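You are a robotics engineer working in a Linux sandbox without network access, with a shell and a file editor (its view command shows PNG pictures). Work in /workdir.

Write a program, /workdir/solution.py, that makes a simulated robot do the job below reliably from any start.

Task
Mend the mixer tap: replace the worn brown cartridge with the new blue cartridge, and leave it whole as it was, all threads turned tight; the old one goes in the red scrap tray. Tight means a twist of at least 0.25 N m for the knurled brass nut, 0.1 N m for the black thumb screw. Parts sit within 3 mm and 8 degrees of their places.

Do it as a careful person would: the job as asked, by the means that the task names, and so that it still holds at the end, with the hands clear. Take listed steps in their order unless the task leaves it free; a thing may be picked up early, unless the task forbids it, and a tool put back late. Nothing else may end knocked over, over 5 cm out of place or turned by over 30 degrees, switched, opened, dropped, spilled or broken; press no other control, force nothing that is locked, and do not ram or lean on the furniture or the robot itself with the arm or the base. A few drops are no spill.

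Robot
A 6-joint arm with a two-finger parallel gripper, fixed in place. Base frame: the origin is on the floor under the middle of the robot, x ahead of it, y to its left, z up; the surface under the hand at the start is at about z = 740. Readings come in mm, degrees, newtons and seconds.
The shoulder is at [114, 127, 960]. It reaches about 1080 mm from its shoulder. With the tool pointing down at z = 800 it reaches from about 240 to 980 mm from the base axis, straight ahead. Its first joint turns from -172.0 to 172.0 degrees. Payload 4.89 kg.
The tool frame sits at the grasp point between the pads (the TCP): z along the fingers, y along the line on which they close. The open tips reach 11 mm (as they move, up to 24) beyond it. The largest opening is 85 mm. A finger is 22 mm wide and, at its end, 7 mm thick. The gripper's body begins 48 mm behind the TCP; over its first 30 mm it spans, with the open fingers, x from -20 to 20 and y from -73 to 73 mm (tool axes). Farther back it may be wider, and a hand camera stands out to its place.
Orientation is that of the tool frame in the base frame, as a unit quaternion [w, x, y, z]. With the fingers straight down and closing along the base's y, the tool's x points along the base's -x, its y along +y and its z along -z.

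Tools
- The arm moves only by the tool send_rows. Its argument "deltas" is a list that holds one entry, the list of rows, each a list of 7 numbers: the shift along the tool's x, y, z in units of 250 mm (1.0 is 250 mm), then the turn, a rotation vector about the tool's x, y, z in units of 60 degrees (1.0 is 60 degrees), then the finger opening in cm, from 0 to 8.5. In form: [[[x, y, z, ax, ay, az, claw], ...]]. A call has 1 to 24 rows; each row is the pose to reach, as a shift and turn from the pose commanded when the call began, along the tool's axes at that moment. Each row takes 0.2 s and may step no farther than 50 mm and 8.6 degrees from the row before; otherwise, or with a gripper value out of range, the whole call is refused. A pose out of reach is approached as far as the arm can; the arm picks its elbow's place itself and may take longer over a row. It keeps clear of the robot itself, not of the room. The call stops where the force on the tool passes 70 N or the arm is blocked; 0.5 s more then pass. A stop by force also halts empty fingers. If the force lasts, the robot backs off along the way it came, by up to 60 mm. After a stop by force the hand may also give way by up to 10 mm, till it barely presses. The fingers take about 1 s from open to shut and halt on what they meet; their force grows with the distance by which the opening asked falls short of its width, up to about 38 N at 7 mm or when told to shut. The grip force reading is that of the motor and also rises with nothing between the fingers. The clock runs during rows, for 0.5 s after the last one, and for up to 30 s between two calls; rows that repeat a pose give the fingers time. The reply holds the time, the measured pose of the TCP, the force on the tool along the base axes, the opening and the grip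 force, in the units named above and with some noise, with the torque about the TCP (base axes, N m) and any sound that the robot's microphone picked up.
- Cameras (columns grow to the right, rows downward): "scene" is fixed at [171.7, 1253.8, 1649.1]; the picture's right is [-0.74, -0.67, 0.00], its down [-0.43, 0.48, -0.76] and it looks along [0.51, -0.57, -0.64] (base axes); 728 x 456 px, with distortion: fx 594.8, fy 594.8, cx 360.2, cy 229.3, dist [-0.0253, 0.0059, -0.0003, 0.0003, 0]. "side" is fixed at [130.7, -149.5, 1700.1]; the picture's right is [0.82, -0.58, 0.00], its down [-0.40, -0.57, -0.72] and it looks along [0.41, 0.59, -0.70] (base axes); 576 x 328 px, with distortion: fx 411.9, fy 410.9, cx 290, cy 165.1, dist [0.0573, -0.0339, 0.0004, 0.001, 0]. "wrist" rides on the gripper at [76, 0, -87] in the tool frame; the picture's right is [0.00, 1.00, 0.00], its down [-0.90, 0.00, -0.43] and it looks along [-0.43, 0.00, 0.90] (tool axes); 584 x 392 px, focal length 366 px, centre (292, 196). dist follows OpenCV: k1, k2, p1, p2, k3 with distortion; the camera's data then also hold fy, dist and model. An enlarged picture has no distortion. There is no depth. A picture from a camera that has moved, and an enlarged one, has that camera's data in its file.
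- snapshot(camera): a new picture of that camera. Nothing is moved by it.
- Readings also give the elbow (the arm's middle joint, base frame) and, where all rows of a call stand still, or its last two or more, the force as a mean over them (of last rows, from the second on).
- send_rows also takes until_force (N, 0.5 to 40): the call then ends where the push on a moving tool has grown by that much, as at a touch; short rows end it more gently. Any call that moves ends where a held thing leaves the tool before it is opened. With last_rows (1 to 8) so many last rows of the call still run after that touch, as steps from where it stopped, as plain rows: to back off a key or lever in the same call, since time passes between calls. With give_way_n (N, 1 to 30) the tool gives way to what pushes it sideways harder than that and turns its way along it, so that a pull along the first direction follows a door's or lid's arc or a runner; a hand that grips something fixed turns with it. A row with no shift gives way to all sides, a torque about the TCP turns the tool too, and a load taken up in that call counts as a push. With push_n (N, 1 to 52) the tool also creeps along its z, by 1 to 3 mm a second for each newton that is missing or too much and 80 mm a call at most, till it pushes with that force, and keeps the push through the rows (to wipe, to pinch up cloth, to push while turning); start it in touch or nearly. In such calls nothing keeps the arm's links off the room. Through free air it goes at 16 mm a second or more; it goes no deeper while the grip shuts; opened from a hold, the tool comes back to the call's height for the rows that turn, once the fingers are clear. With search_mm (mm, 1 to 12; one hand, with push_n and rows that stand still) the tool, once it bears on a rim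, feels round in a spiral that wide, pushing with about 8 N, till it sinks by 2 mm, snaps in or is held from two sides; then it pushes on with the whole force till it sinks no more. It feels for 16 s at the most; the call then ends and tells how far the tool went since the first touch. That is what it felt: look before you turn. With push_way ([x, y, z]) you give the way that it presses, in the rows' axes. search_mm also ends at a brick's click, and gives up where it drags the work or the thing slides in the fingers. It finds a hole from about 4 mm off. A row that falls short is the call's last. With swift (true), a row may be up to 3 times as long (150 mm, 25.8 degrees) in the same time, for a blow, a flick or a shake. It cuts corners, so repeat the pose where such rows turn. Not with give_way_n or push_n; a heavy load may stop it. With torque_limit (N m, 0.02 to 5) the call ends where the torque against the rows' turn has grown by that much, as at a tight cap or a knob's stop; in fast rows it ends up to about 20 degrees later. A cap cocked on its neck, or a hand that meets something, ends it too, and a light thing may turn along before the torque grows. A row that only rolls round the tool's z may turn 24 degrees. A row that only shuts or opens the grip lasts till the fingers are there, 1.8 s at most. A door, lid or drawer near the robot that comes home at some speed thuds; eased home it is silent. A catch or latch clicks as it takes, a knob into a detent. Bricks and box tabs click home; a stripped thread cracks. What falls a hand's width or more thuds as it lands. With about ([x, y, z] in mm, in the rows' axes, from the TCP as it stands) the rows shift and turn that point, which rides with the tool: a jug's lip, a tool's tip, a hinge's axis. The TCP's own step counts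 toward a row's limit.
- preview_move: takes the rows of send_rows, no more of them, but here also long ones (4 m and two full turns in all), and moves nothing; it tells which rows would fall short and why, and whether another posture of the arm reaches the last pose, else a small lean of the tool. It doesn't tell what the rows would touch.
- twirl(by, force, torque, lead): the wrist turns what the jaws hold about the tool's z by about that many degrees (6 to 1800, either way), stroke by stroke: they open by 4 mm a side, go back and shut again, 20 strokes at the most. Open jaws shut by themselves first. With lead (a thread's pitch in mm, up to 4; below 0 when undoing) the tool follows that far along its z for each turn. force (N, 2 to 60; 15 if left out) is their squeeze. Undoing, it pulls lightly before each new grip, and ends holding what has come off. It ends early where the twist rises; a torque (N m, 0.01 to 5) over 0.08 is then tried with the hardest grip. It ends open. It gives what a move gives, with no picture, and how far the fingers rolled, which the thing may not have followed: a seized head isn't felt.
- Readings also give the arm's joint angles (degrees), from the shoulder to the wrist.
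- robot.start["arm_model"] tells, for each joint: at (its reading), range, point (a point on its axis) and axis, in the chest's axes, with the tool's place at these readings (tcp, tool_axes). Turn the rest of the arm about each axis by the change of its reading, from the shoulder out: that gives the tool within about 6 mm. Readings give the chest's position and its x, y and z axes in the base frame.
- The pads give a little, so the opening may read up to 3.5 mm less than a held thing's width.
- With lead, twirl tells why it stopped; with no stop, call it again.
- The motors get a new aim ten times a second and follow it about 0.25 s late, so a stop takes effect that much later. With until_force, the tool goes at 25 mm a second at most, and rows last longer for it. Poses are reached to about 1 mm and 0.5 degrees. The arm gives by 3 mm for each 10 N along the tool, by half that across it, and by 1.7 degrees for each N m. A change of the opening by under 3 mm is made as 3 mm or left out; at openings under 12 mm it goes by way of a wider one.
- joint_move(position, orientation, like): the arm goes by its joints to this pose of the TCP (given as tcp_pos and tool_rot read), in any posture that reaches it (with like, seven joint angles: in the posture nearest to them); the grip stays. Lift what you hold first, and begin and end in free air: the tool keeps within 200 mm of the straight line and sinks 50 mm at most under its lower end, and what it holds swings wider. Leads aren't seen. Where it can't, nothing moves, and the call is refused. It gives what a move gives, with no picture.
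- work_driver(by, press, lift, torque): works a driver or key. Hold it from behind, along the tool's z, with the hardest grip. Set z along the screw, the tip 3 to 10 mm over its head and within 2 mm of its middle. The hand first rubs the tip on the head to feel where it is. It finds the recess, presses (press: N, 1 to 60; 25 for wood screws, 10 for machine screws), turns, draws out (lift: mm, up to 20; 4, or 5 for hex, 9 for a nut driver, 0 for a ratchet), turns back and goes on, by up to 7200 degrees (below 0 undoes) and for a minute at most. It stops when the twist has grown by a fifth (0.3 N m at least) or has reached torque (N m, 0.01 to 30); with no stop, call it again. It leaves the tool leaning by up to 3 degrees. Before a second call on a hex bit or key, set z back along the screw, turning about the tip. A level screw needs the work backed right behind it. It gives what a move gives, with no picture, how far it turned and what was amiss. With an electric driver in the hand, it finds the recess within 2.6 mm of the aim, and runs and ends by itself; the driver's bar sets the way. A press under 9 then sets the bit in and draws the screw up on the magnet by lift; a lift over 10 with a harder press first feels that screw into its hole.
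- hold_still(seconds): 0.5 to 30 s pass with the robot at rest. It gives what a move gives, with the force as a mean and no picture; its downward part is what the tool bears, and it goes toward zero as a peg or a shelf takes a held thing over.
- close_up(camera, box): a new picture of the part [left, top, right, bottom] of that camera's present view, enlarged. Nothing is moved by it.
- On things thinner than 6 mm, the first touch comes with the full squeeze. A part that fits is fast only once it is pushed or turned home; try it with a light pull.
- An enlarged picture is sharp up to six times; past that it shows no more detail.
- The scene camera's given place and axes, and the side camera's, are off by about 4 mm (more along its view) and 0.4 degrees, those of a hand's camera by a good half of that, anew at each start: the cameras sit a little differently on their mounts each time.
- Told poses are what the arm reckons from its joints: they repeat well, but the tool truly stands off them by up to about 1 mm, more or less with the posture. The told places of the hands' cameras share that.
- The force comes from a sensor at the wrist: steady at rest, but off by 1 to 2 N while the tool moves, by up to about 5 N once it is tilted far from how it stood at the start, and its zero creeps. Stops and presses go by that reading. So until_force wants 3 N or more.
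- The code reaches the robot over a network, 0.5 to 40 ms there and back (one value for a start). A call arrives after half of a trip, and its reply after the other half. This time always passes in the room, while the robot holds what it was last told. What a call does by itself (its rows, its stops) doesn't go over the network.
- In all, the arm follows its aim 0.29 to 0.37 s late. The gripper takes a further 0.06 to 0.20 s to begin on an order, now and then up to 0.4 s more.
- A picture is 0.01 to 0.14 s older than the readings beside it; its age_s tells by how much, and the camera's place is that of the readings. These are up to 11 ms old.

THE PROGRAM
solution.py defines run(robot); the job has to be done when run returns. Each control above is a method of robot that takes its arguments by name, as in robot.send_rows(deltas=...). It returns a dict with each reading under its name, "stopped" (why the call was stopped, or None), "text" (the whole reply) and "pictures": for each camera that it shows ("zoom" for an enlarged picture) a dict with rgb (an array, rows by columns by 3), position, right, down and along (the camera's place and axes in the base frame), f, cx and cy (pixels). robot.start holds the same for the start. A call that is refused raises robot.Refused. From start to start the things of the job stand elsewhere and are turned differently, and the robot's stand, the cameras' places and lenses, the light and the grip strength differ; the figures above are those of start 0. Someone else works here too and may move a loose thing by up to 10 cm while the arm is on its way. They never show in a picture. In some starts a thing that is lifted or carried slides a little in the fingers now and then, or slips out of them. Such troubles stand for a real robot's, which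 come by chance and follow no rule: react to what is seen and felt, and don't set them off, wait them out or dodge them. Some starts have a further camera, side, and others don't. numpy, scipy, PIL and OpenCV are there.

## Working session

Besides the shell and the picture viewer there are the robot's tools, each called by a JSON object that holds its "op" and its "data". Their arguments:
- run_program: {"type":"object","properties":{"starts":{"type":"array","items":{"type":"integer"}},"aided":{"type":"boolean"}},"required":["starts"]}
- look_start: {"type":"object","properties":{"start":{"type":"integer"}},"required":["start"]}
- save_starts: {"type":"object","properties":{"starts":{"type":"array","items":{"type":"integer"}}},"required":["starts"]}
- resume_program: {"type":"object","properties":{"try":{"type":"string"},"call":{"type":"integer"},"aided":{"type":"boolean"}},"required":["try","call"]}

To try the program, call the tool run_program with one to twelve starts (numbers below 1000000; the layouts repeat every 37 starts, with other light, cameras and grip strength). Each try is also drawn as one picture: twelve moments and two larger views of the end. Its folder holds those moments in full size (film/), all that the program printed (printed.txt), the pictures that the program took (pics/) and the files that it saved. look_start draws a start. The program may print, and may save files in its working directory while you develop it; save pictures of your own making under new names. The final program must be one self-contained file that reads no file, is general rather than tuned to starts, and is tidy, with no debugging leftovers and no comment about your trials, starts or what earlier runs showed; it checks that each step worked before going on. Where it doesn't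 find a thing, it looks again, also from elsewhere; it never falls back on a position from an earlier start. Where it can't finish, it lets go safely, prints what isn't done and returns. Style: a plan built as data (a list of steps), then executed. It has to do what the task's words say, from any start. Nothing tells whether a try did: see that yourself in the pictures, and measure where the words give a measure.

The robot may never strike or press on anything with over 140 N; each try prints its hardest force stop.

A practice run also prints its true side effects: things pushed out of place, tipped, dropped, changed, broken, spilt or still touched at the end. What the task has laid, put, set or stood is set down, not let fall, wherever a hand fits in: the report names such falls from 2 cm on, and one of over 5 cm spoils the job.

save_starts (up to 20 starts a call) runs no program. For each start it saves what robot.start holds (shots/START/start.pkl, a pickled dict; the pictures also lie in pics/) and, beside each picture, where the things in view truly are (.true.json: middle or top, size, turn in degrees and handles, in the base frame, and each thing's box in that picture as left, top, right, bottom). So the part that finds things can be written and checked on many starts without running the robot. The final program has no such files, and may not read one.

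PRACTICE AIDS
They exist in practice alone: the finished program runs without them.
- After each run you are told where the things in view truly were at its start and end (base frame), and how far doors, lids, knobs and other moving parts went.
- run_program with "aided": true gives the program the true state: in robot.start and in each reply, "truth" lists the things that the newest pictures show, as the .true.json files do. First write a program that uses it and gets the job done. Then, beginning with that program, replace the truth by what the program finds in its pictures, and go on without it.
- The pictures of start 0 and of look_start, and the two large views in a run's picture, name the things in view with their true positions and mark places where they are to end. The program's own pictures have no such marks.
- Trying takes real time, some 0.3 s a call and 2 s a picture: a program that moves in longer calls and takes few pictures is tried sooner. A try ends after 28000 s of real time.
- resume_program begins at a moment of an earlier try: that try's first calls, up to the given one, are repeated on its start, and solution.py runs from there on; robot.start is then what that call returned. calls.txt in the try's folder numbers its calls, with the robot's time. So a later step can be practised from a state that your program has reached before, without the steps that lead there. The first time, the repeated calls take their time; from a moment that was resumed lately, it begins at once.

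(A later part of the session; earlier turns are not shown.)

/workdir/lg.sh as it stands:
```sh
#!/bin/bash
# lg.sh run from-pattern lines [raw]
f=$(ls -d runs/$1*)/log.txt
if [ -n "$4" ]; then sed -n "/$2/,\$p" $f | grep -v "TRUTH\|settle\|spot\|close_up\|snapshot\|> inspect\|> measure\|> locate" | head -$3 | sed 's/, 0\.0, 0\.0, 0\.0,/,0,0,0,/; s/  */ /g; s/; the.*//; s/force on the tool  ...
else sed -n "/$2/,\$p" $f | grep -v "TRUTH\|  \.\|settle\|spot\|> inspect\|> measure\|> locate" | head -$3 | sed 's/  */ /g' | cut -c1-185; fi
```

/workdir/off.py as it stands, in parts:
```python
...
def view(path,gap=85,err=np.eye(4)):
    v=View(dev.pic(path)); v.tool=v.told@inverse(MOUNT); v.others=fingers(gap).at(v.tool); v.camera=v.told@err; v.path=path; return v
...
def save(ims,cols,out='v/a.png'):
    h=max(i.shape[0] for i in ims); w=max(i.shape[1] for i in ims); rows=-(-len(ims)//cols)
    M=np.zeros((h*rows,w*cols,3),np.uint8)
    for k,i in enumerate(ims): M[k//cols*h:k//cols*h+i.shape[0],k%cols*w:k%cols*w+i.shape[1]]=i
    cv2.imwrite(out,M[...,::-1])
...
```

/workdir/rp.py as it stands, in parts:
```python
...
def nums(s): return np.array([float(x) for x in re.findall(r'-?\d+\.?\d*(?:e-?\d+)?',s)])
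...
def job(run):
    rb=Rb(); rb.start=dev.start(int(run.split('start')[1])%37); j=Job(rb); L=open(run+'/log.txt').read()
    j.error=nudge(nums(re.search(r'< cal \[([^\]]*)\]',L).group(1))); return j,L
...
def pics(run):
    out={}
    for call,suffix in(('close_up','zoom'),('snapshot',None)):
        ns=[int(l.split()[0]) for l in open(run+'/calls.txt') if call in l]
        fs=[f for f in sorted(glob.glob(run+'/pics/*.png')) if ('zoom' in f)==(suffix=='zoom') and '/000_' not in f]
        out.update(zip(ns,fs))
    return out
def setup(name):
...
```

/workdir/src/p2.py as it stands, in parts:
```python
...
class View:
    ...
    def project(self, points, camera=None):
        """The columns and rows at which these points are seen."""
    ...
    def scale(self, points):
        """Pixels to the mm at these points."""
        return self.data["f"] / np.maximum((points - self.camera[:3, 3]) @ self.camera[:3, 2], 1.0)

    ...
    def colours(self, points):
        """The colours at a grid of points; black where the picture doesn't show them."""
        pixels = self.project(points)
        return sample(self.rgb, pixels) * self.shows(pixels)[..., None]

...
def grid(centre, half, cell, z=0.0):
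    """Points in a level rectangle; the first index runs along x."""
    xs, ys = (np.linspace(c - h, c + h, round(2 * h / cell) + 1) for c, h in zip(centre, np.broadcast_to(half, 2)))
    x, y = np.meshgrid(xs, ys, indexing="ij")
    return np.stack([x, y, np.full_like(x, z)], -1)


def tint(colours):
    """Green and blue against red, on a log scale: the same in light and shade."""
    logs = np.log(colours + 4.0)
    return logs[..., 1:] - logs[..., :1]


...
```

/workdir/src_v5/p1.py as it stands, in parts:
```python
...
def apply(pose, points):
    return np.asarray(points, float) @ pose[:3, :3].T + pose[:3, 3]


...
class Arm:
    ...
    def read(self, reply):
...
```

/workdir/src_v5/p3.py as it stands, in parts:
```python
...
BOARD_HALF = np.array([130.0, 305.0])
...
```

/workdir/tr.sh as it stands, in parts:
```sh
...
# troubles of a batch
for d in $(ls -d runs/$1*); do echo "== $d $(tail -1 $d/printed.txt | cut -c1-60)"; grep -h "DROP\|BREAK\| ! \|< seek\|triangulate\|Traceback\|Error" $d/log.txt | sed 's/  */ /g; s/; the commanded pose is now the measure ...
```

```bash
cd /workdir && for s in 51 52 53 54 55 56 57 58 60 61; do echo "== $s"; grep "TRUTH tap lever\|TRUTH black" runs/026_start$s/log.txt | awk '/lever/{l=$0} /black/{b=$0} END{print l; print b}' | sed 's/  */ /g; s/\[.*->//' | tr '\n' ' '; echo; done; ./lg.sh 026_start61 "! offer" 30 | cut -c1-170; ./lg.sh 026_start50 "! lift" 16; cat > m.py <<'E'
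exec(open('rp.py').read())
ims=[]
for s in (52,54,56,57,58,61):
    run=f'runs/026_start{s}'; j,L=job(run); P=pics(run)
    c=nums(re.findall(r'TRUTH tap lever .* -> \[([^\]]*)\]',L)[-1]); best=[]
    for k in sorted(P)[-140:]:
        if 'wrist' not in P[k]: continue
        v=view(P[k],85,j.error); q=v.project(c)
        if 70<q[0]<514 and 70<q[1]<250: best.append((v.scale(c),k,v,q))
    best.sort(key=lambda b:-b[0])
    for _,k,v,q in (best[0],best[len(best)//3]):
        x,y=int(np.clip(q[0]-90,0,404)),int(np.clip(q[1]-90,0,212)); ims.append(cv2.resize(v.data['rgb'][y:y+180,x:x+180],(360,360),interpolation=cv2.INTER_CUBIC))
save(ims,4)
E
python3 m.py
```

```text
== 51
 135.3 #70 TRUTH tap lever  [637.0, 400.0, 757.0] -32.0 16  135.3 #70 TRUTH black thumb screw  [519.0, 441.0, 748.0] -159.0 53 
== 52
 136.5 #67 TRUTH tap lever  [781.0, 215.0, 856.0] -76.0 52  136.5 #67 TRUTH black thumb screw  [584.0, 138.0, 749.0] 137.0 89 
== 53
 980.1 #530 TRUTH tap lever  [712.0, 354.0, 876.0] -103.0 4  142.2 #71 TRUTH black thumb screw  [317.0, 862.0, 9.0] -139.0 90 
== 54
 137.2 #70 TRUTH tap lever  [709.0, 466.0, 758.0] 99.0 174  137.2 #70 TRUTH black thumb screw  [574.0, 774.0, 749.0] 9.0 90 
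== 55
 766.5 #418 TRUTH tap lever  [687.0, 416.0, 878.0] -54.0 1  139.0 #73 TRUTH black thumb screw  [915.0, 321.0, 749.0] -43.0 90 
== 56
 133.6 #69 TRUTH tap lever  [752.0, 286.0, 855.0] -83.0 54  135.0 #70 TRUTH black thumb screw  [-1.0, 660.0, 8.0] 32.0 53 
== 57
 139.0 #71 TRUTH tap lever  [858.0, 550.0, 758.0] 98.0 174  139.0 #71 TRUTH black thumb screw  [823.0, 576.0, 758.0] -175.0 90 
== 58
 138.7 #67 TRUTH tap lever  [767.0, 479.0, 856.0] -99.0 51  138.7 #67 TRUTH black thumb screw  [782.0, 479.0, 887.0] 101.0 70 
== 60
 680.6 #389 TRUTH tap lever  [619.0, 501.0, 876.0] -81.0 4  798.9 #455 TRUTH black thumb screw  [655.0, 507.0, 887.0] -17.0 0 
== 61
 693.2 #392 TRUTH tap lever  [834.0, 280.0, 759.0] 138.0 90  140.4 #68 TRUTH black thumb screw  [719.0, 521.0, 758.0] 163.0 90 
 580.3 #328 ! offer the cover doesn't go on: it stands -3.3 mm high [('chrome cover', [701.0, 395.0, 847.0], -104.0, 1, 328)]
 580.3 #328 > recover
 585.3 #330 > offer cover
 586.5 #333 < measure True s0.76 tap at [701. 395.12 749. ] h165.9 lean0.0 | err[0.19 0.37 0. ] -0.1 tilt0
 590.6 #335 < inspect True s0.69 cover at [700.4 394.78 900.28] h165.8 lean0.1 rel[ -0.38 -0.04 -29.04 0.61 -1.5 -22.48] | err[ 0.43 0.77 -2.72] -0.2 tilt1
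 626.9 #345 > is_fast
 631.7 #349 < is_fast True
 634.8 #351 > is_seated cover
 634.8 #351 > gauge cover
 636.2 #354 < measure True s0.80 tap at [701.05 394.77 749. ] h165.9 lean0.0 | err[0.24 0.01 0. ] -0.1 tilt0
 636.2 #355 < gauge True s0.90 cover at [701.21 394.81 826.11] h165.9 lean0.5 rel[-0.15 -0.07 77.11 0.26 -0.37 -0. ] | err[-0.66 0.86 -0.89] 0.9 tilt0
 636.2 #355 > offer lever
 636.2 #355 > take lever
 642.1 #358 < measure True s0.84 lever at [758.46 498.44 748.47] h-152.4 lean1.9 FALLEN | err[-0.36 0.61 -1.05] 0.6 tilt2
 642.1 #358 hold lever (2, 32, 14, 2, 144)
 642.1 #358 > surround lever
 645.4 #361 < measure True s0.90 lever at [758.99 498.73 748.47] h-152.5 lean1.9 FALLEN | err[ 0.14 0.94 -1.05] 0.5 tilt2
 653.1 #366 > lift lever
 664.9 #372 < inspect True s0.88 lever at [756.94 498.98 901.35] h-152.2 lean2.6 FALLEN rel[ 0.08 -0.66 -28.85 -0.22 0.95 0.38] | err[-0.95 0.83 -0.74] -0.2 tilt2
 664.9 #372 > lay_aside lever
 667.8 #374 > set_down lever
 671.2 #377 < inspect True s0.90 lever at [793.42 297.34 778.21] h179.6 lean16.4 FALLEN rel[ 0.18 -0.26 -28.83 -0.22 1.38 0.09] | err[-0.69 0.53 -0.21] -0.4 tilt16
 679.1 #381 > take lever
 680.6 #384 < measure True s0.84 lever at [792.91 296.99 753.4 ] h179.5 lean16.0 | err[-1.17 0.36 0.28] -0.5 tilt16
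 680.6 #384 hold lever (0, 32, 14, 16, 0)
 680.6 #384 > surround lever
 684.5 #387 < measure True s0.83 lever at [793.23 297.04 753.4 ] h179.5 lean16.0 | err[-0.85 0.4 0.28] -0.5 tilt16
 690.3 #390 > lift lever
 693.2 #392 ! lift the arm was stopped in row 7: the held thing left the tool; the commanded pose is now the measured one [('tap lever', [834.0, 280.0, 759.0], 138.0, 90,
 693.2 #392 > recover
 245.4 #127 ! lift the nut doesn't come free [('knurled brass nut', [809.0, 433.0, 847.0], 165.0, 0, 127)]
 245.4 #127 > recover
 250.8 #130 > undo nut
 254.6 #134 < measure True s0.83 tap at [808.65 432.86 749. ] h-164.7 lean0.0 | err[ 0.99 -0.96 0. ] 0.3 tilt0
 254.6 #134 > surround nut
 268.9 #140 > is_fast
 273.8 #144 < is_fast False
 273.8 #144 > lift nut
 276.8 #147 < inspect True s0.94 nut at [809.18 432.3 900.52] h-164.8 lean0.8 rel[ 0.39 -0.78 -29.18 -1.18 0.34 158.99] | err[ 0.02 -0.78 1.02] 121.2 tilt0
 276.8 #147 > lay_aside nut
 282.4 #150 > set_down nut
 286.3 #153 < inspect True s0.92 nut at [915.76 134.53 773.82] h-29.8 lean0.2 rel[ 0.79 0.38 -29.47 -1.04 0.05 158.99] | err[-0.26 -0.44 1.32] 121.2 tilt1
 294.8 #157 > take worn cartridge
 297.4 #160 < measure True s0.92 tap at [808.44 432.86 749. ] h-164.8 lean0.0 | err[ 0.77 -0.92 0. ] 0.2 tilt0
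 297.4 #160 hold worn cartridge (0, 8, 14, 0, 0)
 297.4 #160 > surround worn cartridge
```

View /workdir/v/a.png

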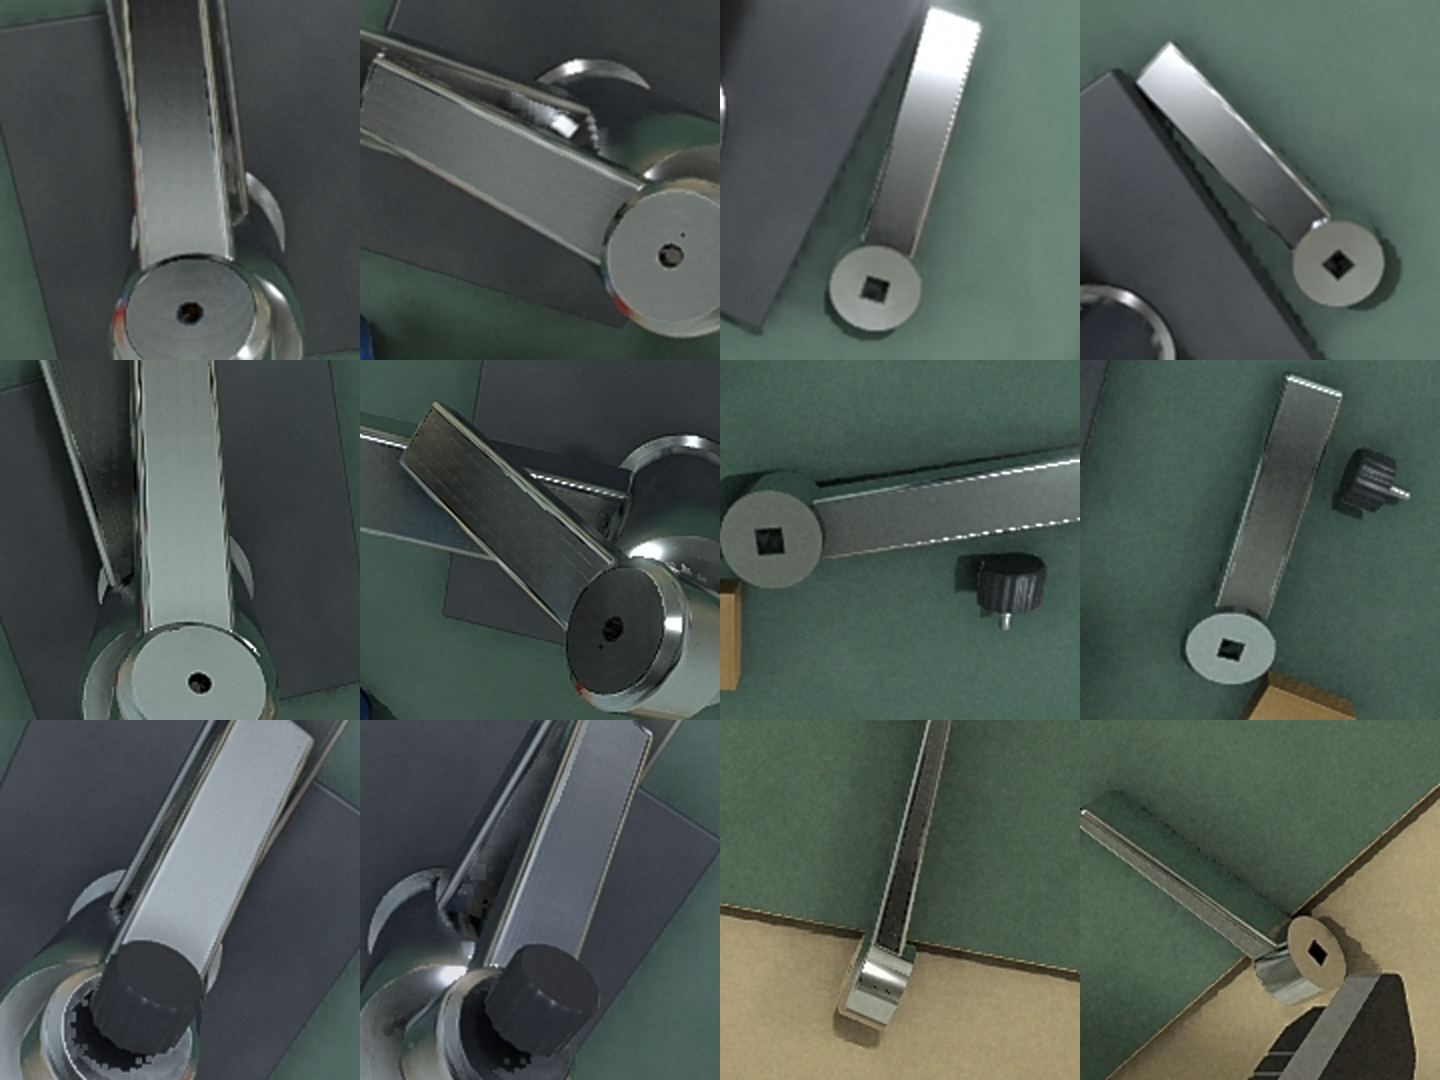

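```bash
cd /workdir && grep "triangulate\|< survey\|< seek\| ! \|hold \|< inspect.*screw\|< gauge.*screw" runs/026_start60/log.txt | sed 's/  */ /g' | cut -c1-190 | sed -n 2,30p; for s in 51 53 55; do echo == $s; grep "triangulate\|< seek\|hold thumb\|hold lever" runs/026_start$s/log.txt | sed 's/  */ /g' | cut -c1-150 | head -9; done; grep -n "> offer cover" -A16 runs/026_start61/log.txt | grep "inspect" | cut -c1-200; grep "inspect.*cover" runs/026_start61/log.txt | cut -c1-220
```

```text
 145.4 #74 ! set_down forced drop of the lever [('tap lever', [694.0, 599.0, 757.0], -91.0, 16, 74)]
 163.0 #88 triangulate 3 [729.95 598.12 768.3 ] [732.88 597.83 753.59] h179 tilt15 share 0.84
 163.0 #88 < survey True s0.84 lever at [732.88 597.83 753.4 ] h178.9 lean16.0 | err[-0.19 -0.42 0.28] -0.1 tilt16
 163.0 #88 < seek None s0.84 lever at [732.88 597.83 753.4 ] h178.9 lean16.0 | err[-0.19 -0.42 0.28] -0.1 tilt16
 175.2 #92 < survey False s0.55 
 176.3 #93 < survey False s0.55 
 178.7 #97 < gauge False s0.12 thumb screw at [730.64 598.35 762.05] h179.5 lean16.0 rel[0. 0. 9. 0. 0. 0.] | err[-29.39 -24.62 14.63] -64.5 tilt90
 183.1 #102 < gauge False s0.10 thumb screw at [730.56 598.63 762.05] h176.4 lean16.0 rel[0. 0. 9. 0. 0. 0.] | err[-29.47 -24.18 14.63] -67.6 tilt90
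 194.5 #112 triangulate 3 [724.06 598. 784.16] [728.5 592.14 790.97] h70 tilt142 share 0.45
 194.5 #112 < survey False s0.36 
 234.6 #123 triangulate 3 [756.32 623.26 758. ] [752.2 612.85 757.69] h-113 tilt88 share 0.75
 234.6 #123 < survey True s0.57 thumb screw at [752.2 612.85 757.69] h-115.4 lean88.3 FALLEN | err[-0.09 -0.22 0.02] 0.6 tilt90
 234.6 #123 < seek None s0.57 thumb screw at [752.2 612.85 757.69] h-115.4 lean88.3 FALLEN | err[-0.09 -0.22 0.02] 0.6 tilt90
 261.9 #127 hold cover (0, 48, 14, 0, 0)
 373.0 #187 hold worn cartridge (0, 8, 14, 0, 0)
 414.2 #217 hold new cartridge (0, 8, 14, 0, 0)
 465.7 #250 hold nut (0, 41.5, 14, 0, 0)
 583.2 #321 hold cover (0, 48, 14, 0, 0)
 641.5 #362 hold lever (0, 32, 14, 16, 0)
 690.7 #397 hold thumb screw (3, 18, 14, 17, 214)
 717.6 #414 < inspect True s0.76 thumb screw at [750.16 606.78 902.72] h-112.8 lean86.5 FALLEN rel[ 8.2 0.5 -26.12 0.18 -103.22 0.47] | err[ 2.47 6.88 -4.6 ] 0.2 tilt90
 725.2 #419 < inspect True s0.69 thumb screw at [653.38 383.15 788.28] h6.0 lean92.4 FALLEN rel[ 12.95 0.28 -18.83 1.06 -105.82 1.18] | err[ 0.37 0.3 -0.18] -170.0 tilt93
 735.9 #426 hold thumb screw (2, 18, 14, 45, 148)
 763.7 #441 < inspect True s0.80 thumb screw at [695.56 385.59 905.76] h-150.9 lean80.0 FALLEN rel[ 9.38 -0.84 -36.12 -0.3 -44.81 -0.53] | err[ 0.38 1.07 -1.33] 20.1 tilt80
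 772.2 #446 < inspect True s0.91 thumb screw at [658.22 507. 898.72] h-149.5 lean0.8 FALLEN rel[ 7.91 0.32 -36.95 0.2 -44.5 0.37] | err[ 2.14 1.13 -0.28] -41.5 tilt1
 894.4 #511 < gauge True s0.90 thumb screw at [655.36 506.6 873.46] h-172.1 lean0.4 rel[-0.01 0.35 9.46 0.39 -0.07 -0. ] | err[ 0.36 -0.33 0.46] -61.1 tilt0
== 51
 114.9 #57 hold lever (0, 32, 14, 0, 0)
 153.5 #85 triangulate 3 [655.68 428.15 768.3 ] [658.42 432.4 753.14] h-122 tilt17 share 0.89
 153.5 #85 < seek None s0.89 lever at [658.42 432.4 753.4 ] h-121.7 lean16.0 | err[ 0.85 -0.83 0.28] 0.3 tilt16
 176.1 #105 triangulate 3 [653.78 424.9 784.16] [659.37 435.5 781.88] h-73 tilt150 share 0.52
 216.8 #118 triangulate 3 [828.96 186.55 760. ] [809.38 208.3 770.93] h179 tilt13 share 0.81
 216.8 #118 < seek None s0.00 thumb screw at [809.38 208.3 770.93] h63.5 lean13.1 FALLEN | err[ 289.26 -234.93 33.64] -47.5 tilt53
 615.8 #363 hold lever None
 619.3 #367 hold lever None
 622.7 #371 hold lever None
== 53
 122.7 #61 hold lever (0, 32, 14, 0, 0)
 160.1 #86 triangulate 3 [755.27 462.07 768.3 ] [760.16 460.43 749.85] h-146 tilt14 share 0.61
 204.2 #106 triangulate 3 [746.47 346.79 891.5 ] [736.92 341.94 767.15] h163 tilt15 share 0.00
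 220.5 #117 triangulate 3 [754.38 461.82 768.3 ] [755.79 463.36 747.69] h-147 tilt2 share 0.93
 220.5 #117 < seek None s0.93 lever at [755.79 463.36 747.69] h-147.1 lean1.8 FALLEN | err[-1.04 2.15 -1.77] -0.1 tilt1
 261.2 #140 triangulate 3 [518.1 -89.26 749. ] [ 540.21 -114.73 771.75] h137 tilt78 share 0.00
 294.9 #150 triangulate 3 [602.53 44.76 751. ] [645.73 35. 744.95] h178 tilt107 share 0.00
 346.7 #166 triangulate 3 [805.83 208.83 760. ] [813.91 199.31 727.14] h0 tilt29 share 0.00
 381.9 #176 triangulate 3 [938.01 437.78 749. ] [930.94 458.12 735.73] h180 tilt92 share 0.00
== 55
 118.7 #61 hold lever (0, 32, 14, 0, 0)
 162.8 #89 triangulate 3 [819.38 547.94 768.3 ] [824.58 550.49 753.79] h-162 tilt17 share 0.93
 162.8 #89 < seek None s0.93 lever at [824.58 550.49 753.4 ] h-162.4 lean16.0 | err[-0.67 -0.34 0.28] -0.4 tilt16
 183.7 #109 triangulate 3 [816.17 547.82 784.16] [832.32 557.91 756.8 ] h34 tilt43 share 0.58
 243.3 #132 triangulate 3 [480.5 24.01 749. ] [510.08 -9.25 756.35] h-36 tilt18 share 0.00
 277.0 #142 triangulate 3 [554.46 164.32 751. ] [561.32 166.41 737.52] h180 tilt76 share 0.00
 327.3 #158 triangulate 3 [718.39 292.69 760. ] [700.43 296.83 767.87] h-40 tilt178 share 0.69
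 327.3 #158 < seek None s0.49 thumb screw at [700.43 296.83 767.87] h147.3 lean178.0 FALLEN | err[-214.88 -23.97 7.88] -79.7 tilt90
 732.0 #395 hold lever (0, 32, 14, 16, 0)
661- 590.6 #334  > inspect cover
663- 590.6 #335  < inspect True s0.69 cover at [700.4  394.78 900.28] h165.8 lean0.1 rel[ -0.38  -0.04 -29.04   0.61  -1.5  -22.48] | err[ 0.43  0.77 -2.72] -0.2 tilt1
 241.9 #117   > inspect cover
 241.9 #118   < inspect True s0.95 cover at [701.6  395.46 896.21] h165.8 lean0.6 rel[ -0.37  -0.75 -33.98  -0.36  -0.51 -22.55] | err[-0.22  0.41 -0.79] -0.2 tilt0
 248.0 #122   > inspect cover
 248.0 #123   < inspect True s0.95 cover at [793.16 297.7  773.77] h179.9 lean0.1 rel[ -0.37  -0.77 -34.63  -0.32  -0.36 -22.55] | err[ 0.13  0.71 -0.23] -0.1 tilt1
 562.1 #317    > inspect cover
 562.1 #318    < inspect True s0.96 cover at [792.97 298.3  896.85] h180.0 lean0.5 rel[  0.21  -0.34 -33.25   0.38  -0.46 -22.48] | err[ 0.09  0.41 -0.15] -0.0 tilt0
 568.2 #322  > inspect cover
 568.2 #323  < inspect True s0.73 cover at [703.38 394.62 899.26] h165.8 lean1.3 rel[ -1.39  -0.31 -30.95   0.7   -1.65 -22.48] | err[ 1.76  0.81 -4.75] -0.2 tilt1
 590.6 #334  > inspect cover
 590.6 #335  < inspect True s0.69 cover at [700.4  394.78 900.28] h165.8 lean0.1 rel[ -0.38  -0.04 -29.04   0.61  -1.5  -22.48] | err[ 0.43  0.77 -2.72] -0.2 tilt1
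```

```bash
cd /workdir && for s in 52 54 56 57 58 61; do echo == $s; grep "triangulate" runs/026_start$s/log.txt | sed 's/  */ /g' | cut -c1-120 | awk -v s=$s 's!=61 || $1>693' | head -5; done; cat > m.py <<'E'
exec(open('rp.py').read())
ims=[]
for s in (51,52,54,55,57,61):
    j,L,P=setup(f'026_start{s}')
    m=list(re.finditer(r'#(\d+) +TRUTH black .* -> \[([^\]]*)\]',L))[-1]; c=nums(m[2]); n=0
    for k in sorted(P):
        if 'wrist' not in P[k] or k<int(m[1]): continue
        v=view(P[k],85,j.error); q=v.project(c)
        if v.tool[2,3]>1090 and 10<q[0]<574 and 10<q[1]<300:
            col=v.colours(c[None,None]+np.array([[[0,0,3]]]))[0,0]; bg=np.median(v.colours(apply(j.board, grid((0, 0), BOARD_HALF - 20, 8))),(0,1))
            print(s,k,col,tint(col)-j.green,bg)
            im=v.data['rgb'].copy(); cv2.circle(im,(int(q[0]),int(q[1])),22,(255,0,255),1); ims.append(im); break
save(ims,3)
E
python3 m.py
```

```text
== 52
 167.0 #90 triangulate 3 [819.41 225.25 891.5 ] [811.63 251.92 773.11] h-158 tilt27 share 0.16
 185.0 #102 triangulate 3 [1089.88 -51.55 759.3 ] [1066.68 -70.04 750.95] h-101 tilt21 share 0.00
 204.0 #113 triangulate 2 [1012.73 457.92 759.3 ] [1021.49 467.28 745.11] h120 tilt3 share 0.43
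 221.7 #124 triangulate 2 [1102.05 -9.02 759.3 ] [1091.43 -34.16 742.63] h-106 tilt19 share 0.00
 241.7 #136 triangulate 3 [752.31 167.67 768.3 ] [765.69 158.22 747.27] h10 tilt10 share 0.36
== 54
 156.7 #86 triangulate 3 [745.26 473.68 768.3 ] [749.87 472.66 751.81] h-170 tilt14 share 0.51
 199.7 #106 triangulate 3 [724.44 380.31 891.5 ] [739.86 380.12 769.71] h179 tilt20 share 0.00
 217.6 #118 triangulate 3 [745.67 473.5 768.3 ] [749.36 472.26 752.99] h-170 tilt15 share 0.50
 237.8 #132 triangulate 3 [744.44 473.05 768.3 ] [749.69 472.39 752.52] h-170 tilt15 share 0.52
 257.0 #144 triangulate 3 [743.41 472.92 768.3 ] [748.99 473.81 752.53] h-171 tilt13 share 0.48
== 56
 151.6 #83 triangulate 3 [982.84 240.44 759.3 ] [1002.53 259.93 744.61] h-173 tilt10 share 0.00
 164.7 #93 triangulate 3 [932.74 533.37 759.3 ] [943.69 555.31 741.43] h83 tilt14 share 0.00
 193.5 #113 triangulate 3 [789.47 293.42 891.5 ] [793.82 300.83 766.98] h-150 tilt8 share 0.00
 221.1 #131 triangulate 3 [ 567.25 -196.85 759.3 ] [ 542.15 -173.92 744.26] h68 tilt15 share 0.00
 241.9 #143 triangulate 3 [928.06 195.3 759.3 ] [928.46 200.45 748.76] h100 tilt18 share 0.00
== 57
 156.5 #85 triangulate 3 [895.24 556.03 768.3 ] [899.05 555.43 753.25] h-171 tilt16 share 0.50
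 169.0 #95 triangulate 3 [999.11 394.24 759.3 ] [994.46 411.39 743.29] h87 tilt21 share 0.00
 197.9 #115 triangulate 3 [834.18 419.87 891.5 ] [834.28 427.67 767.92] h-175 tilt14 share 0.00
 214.9 #126 triangulate 3 [894.68 556.2 768.3 ] [898.83 555.31 753.2 ] h-171 tilt16 share 0.51
 227.8 #136 triangulate 3 [805.75 544.83 768.3 ] [808.88 540.55 751.63] h10 tilt13 share 0.51
== 58
 184.1 #90 triangulate 3 [807.4 473.73 891.5 ] [807.1 481.96 767.63] h169 tilt17 share 0.00
 203.8 #103 triangulate 3 [1063.95 162.92 759.3 ] [1059.71 146.89 744.79] h-104 tilt11 share 0.00
 233.9 #121 triangulate 3 [537.96 -59.05 759.3 ] [555. -79.97 741.8 ] h-89 tilt25 share 0.00
 263.9 #137 triangulate 3 [961.75 508.51 759.3 ] [937.5 484.87 743. ] h-82 tilt16 share 0.00
 311.5 #159 triangulate 3 [808.24 473.45 891.5 ] [811.93 481.06 768.4 ] h169 tilt15 share 0.00
== 61
 729.8 #418 triangulate 3 [701.05 394.77 891.5 ] [697.5 388.28 768.55] h160 tilt12 share 0.00
 745.1 #427 triangulate 2 [706.88 427.26 782.8 ] [706.6 415.97 767.09] h169 tilt18 share 0.51
 763.7 #440 triangulate 3 [873.14 271.17 759.3 ] [874.69 274.53 744.3 ] h170 tilt17 share 0.48
 778.8 #450 triangulate 3 [ 528.18 -156.89 759.3 ] [ 504.58 -138.06 747.88] h81 tilt20 share 0.00
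 808.6 #466 triangulate 3 [821.46 390.45 768.3 ] [839.53 375.61 750.26] h82 tilt16 share 0.00
51 76 [ 93.77  99.17 100.72] [-0.19 -0.05] [ 84.22 106.08  93.07]
52 116 [71.29 72.17 70.59] [-0.21 -0.11] [49.55 40.46 36.57]
54 76 [60.28 57.66 54.85] [-0.26 -0.21] [ 86.02 107.62  97.56]
55 80 [95.36 92.56 79.44] [-0.25 -0.26] [72.72 90.87 78.01]
57 76 [75.79 84.41 85.8 ] [-0.18 -0.05] [52.75 68.86 61.92]
61 73 [75.63 76.93 70.82] [-0.18 -0.06] [74.22 89.19 72.19]
```

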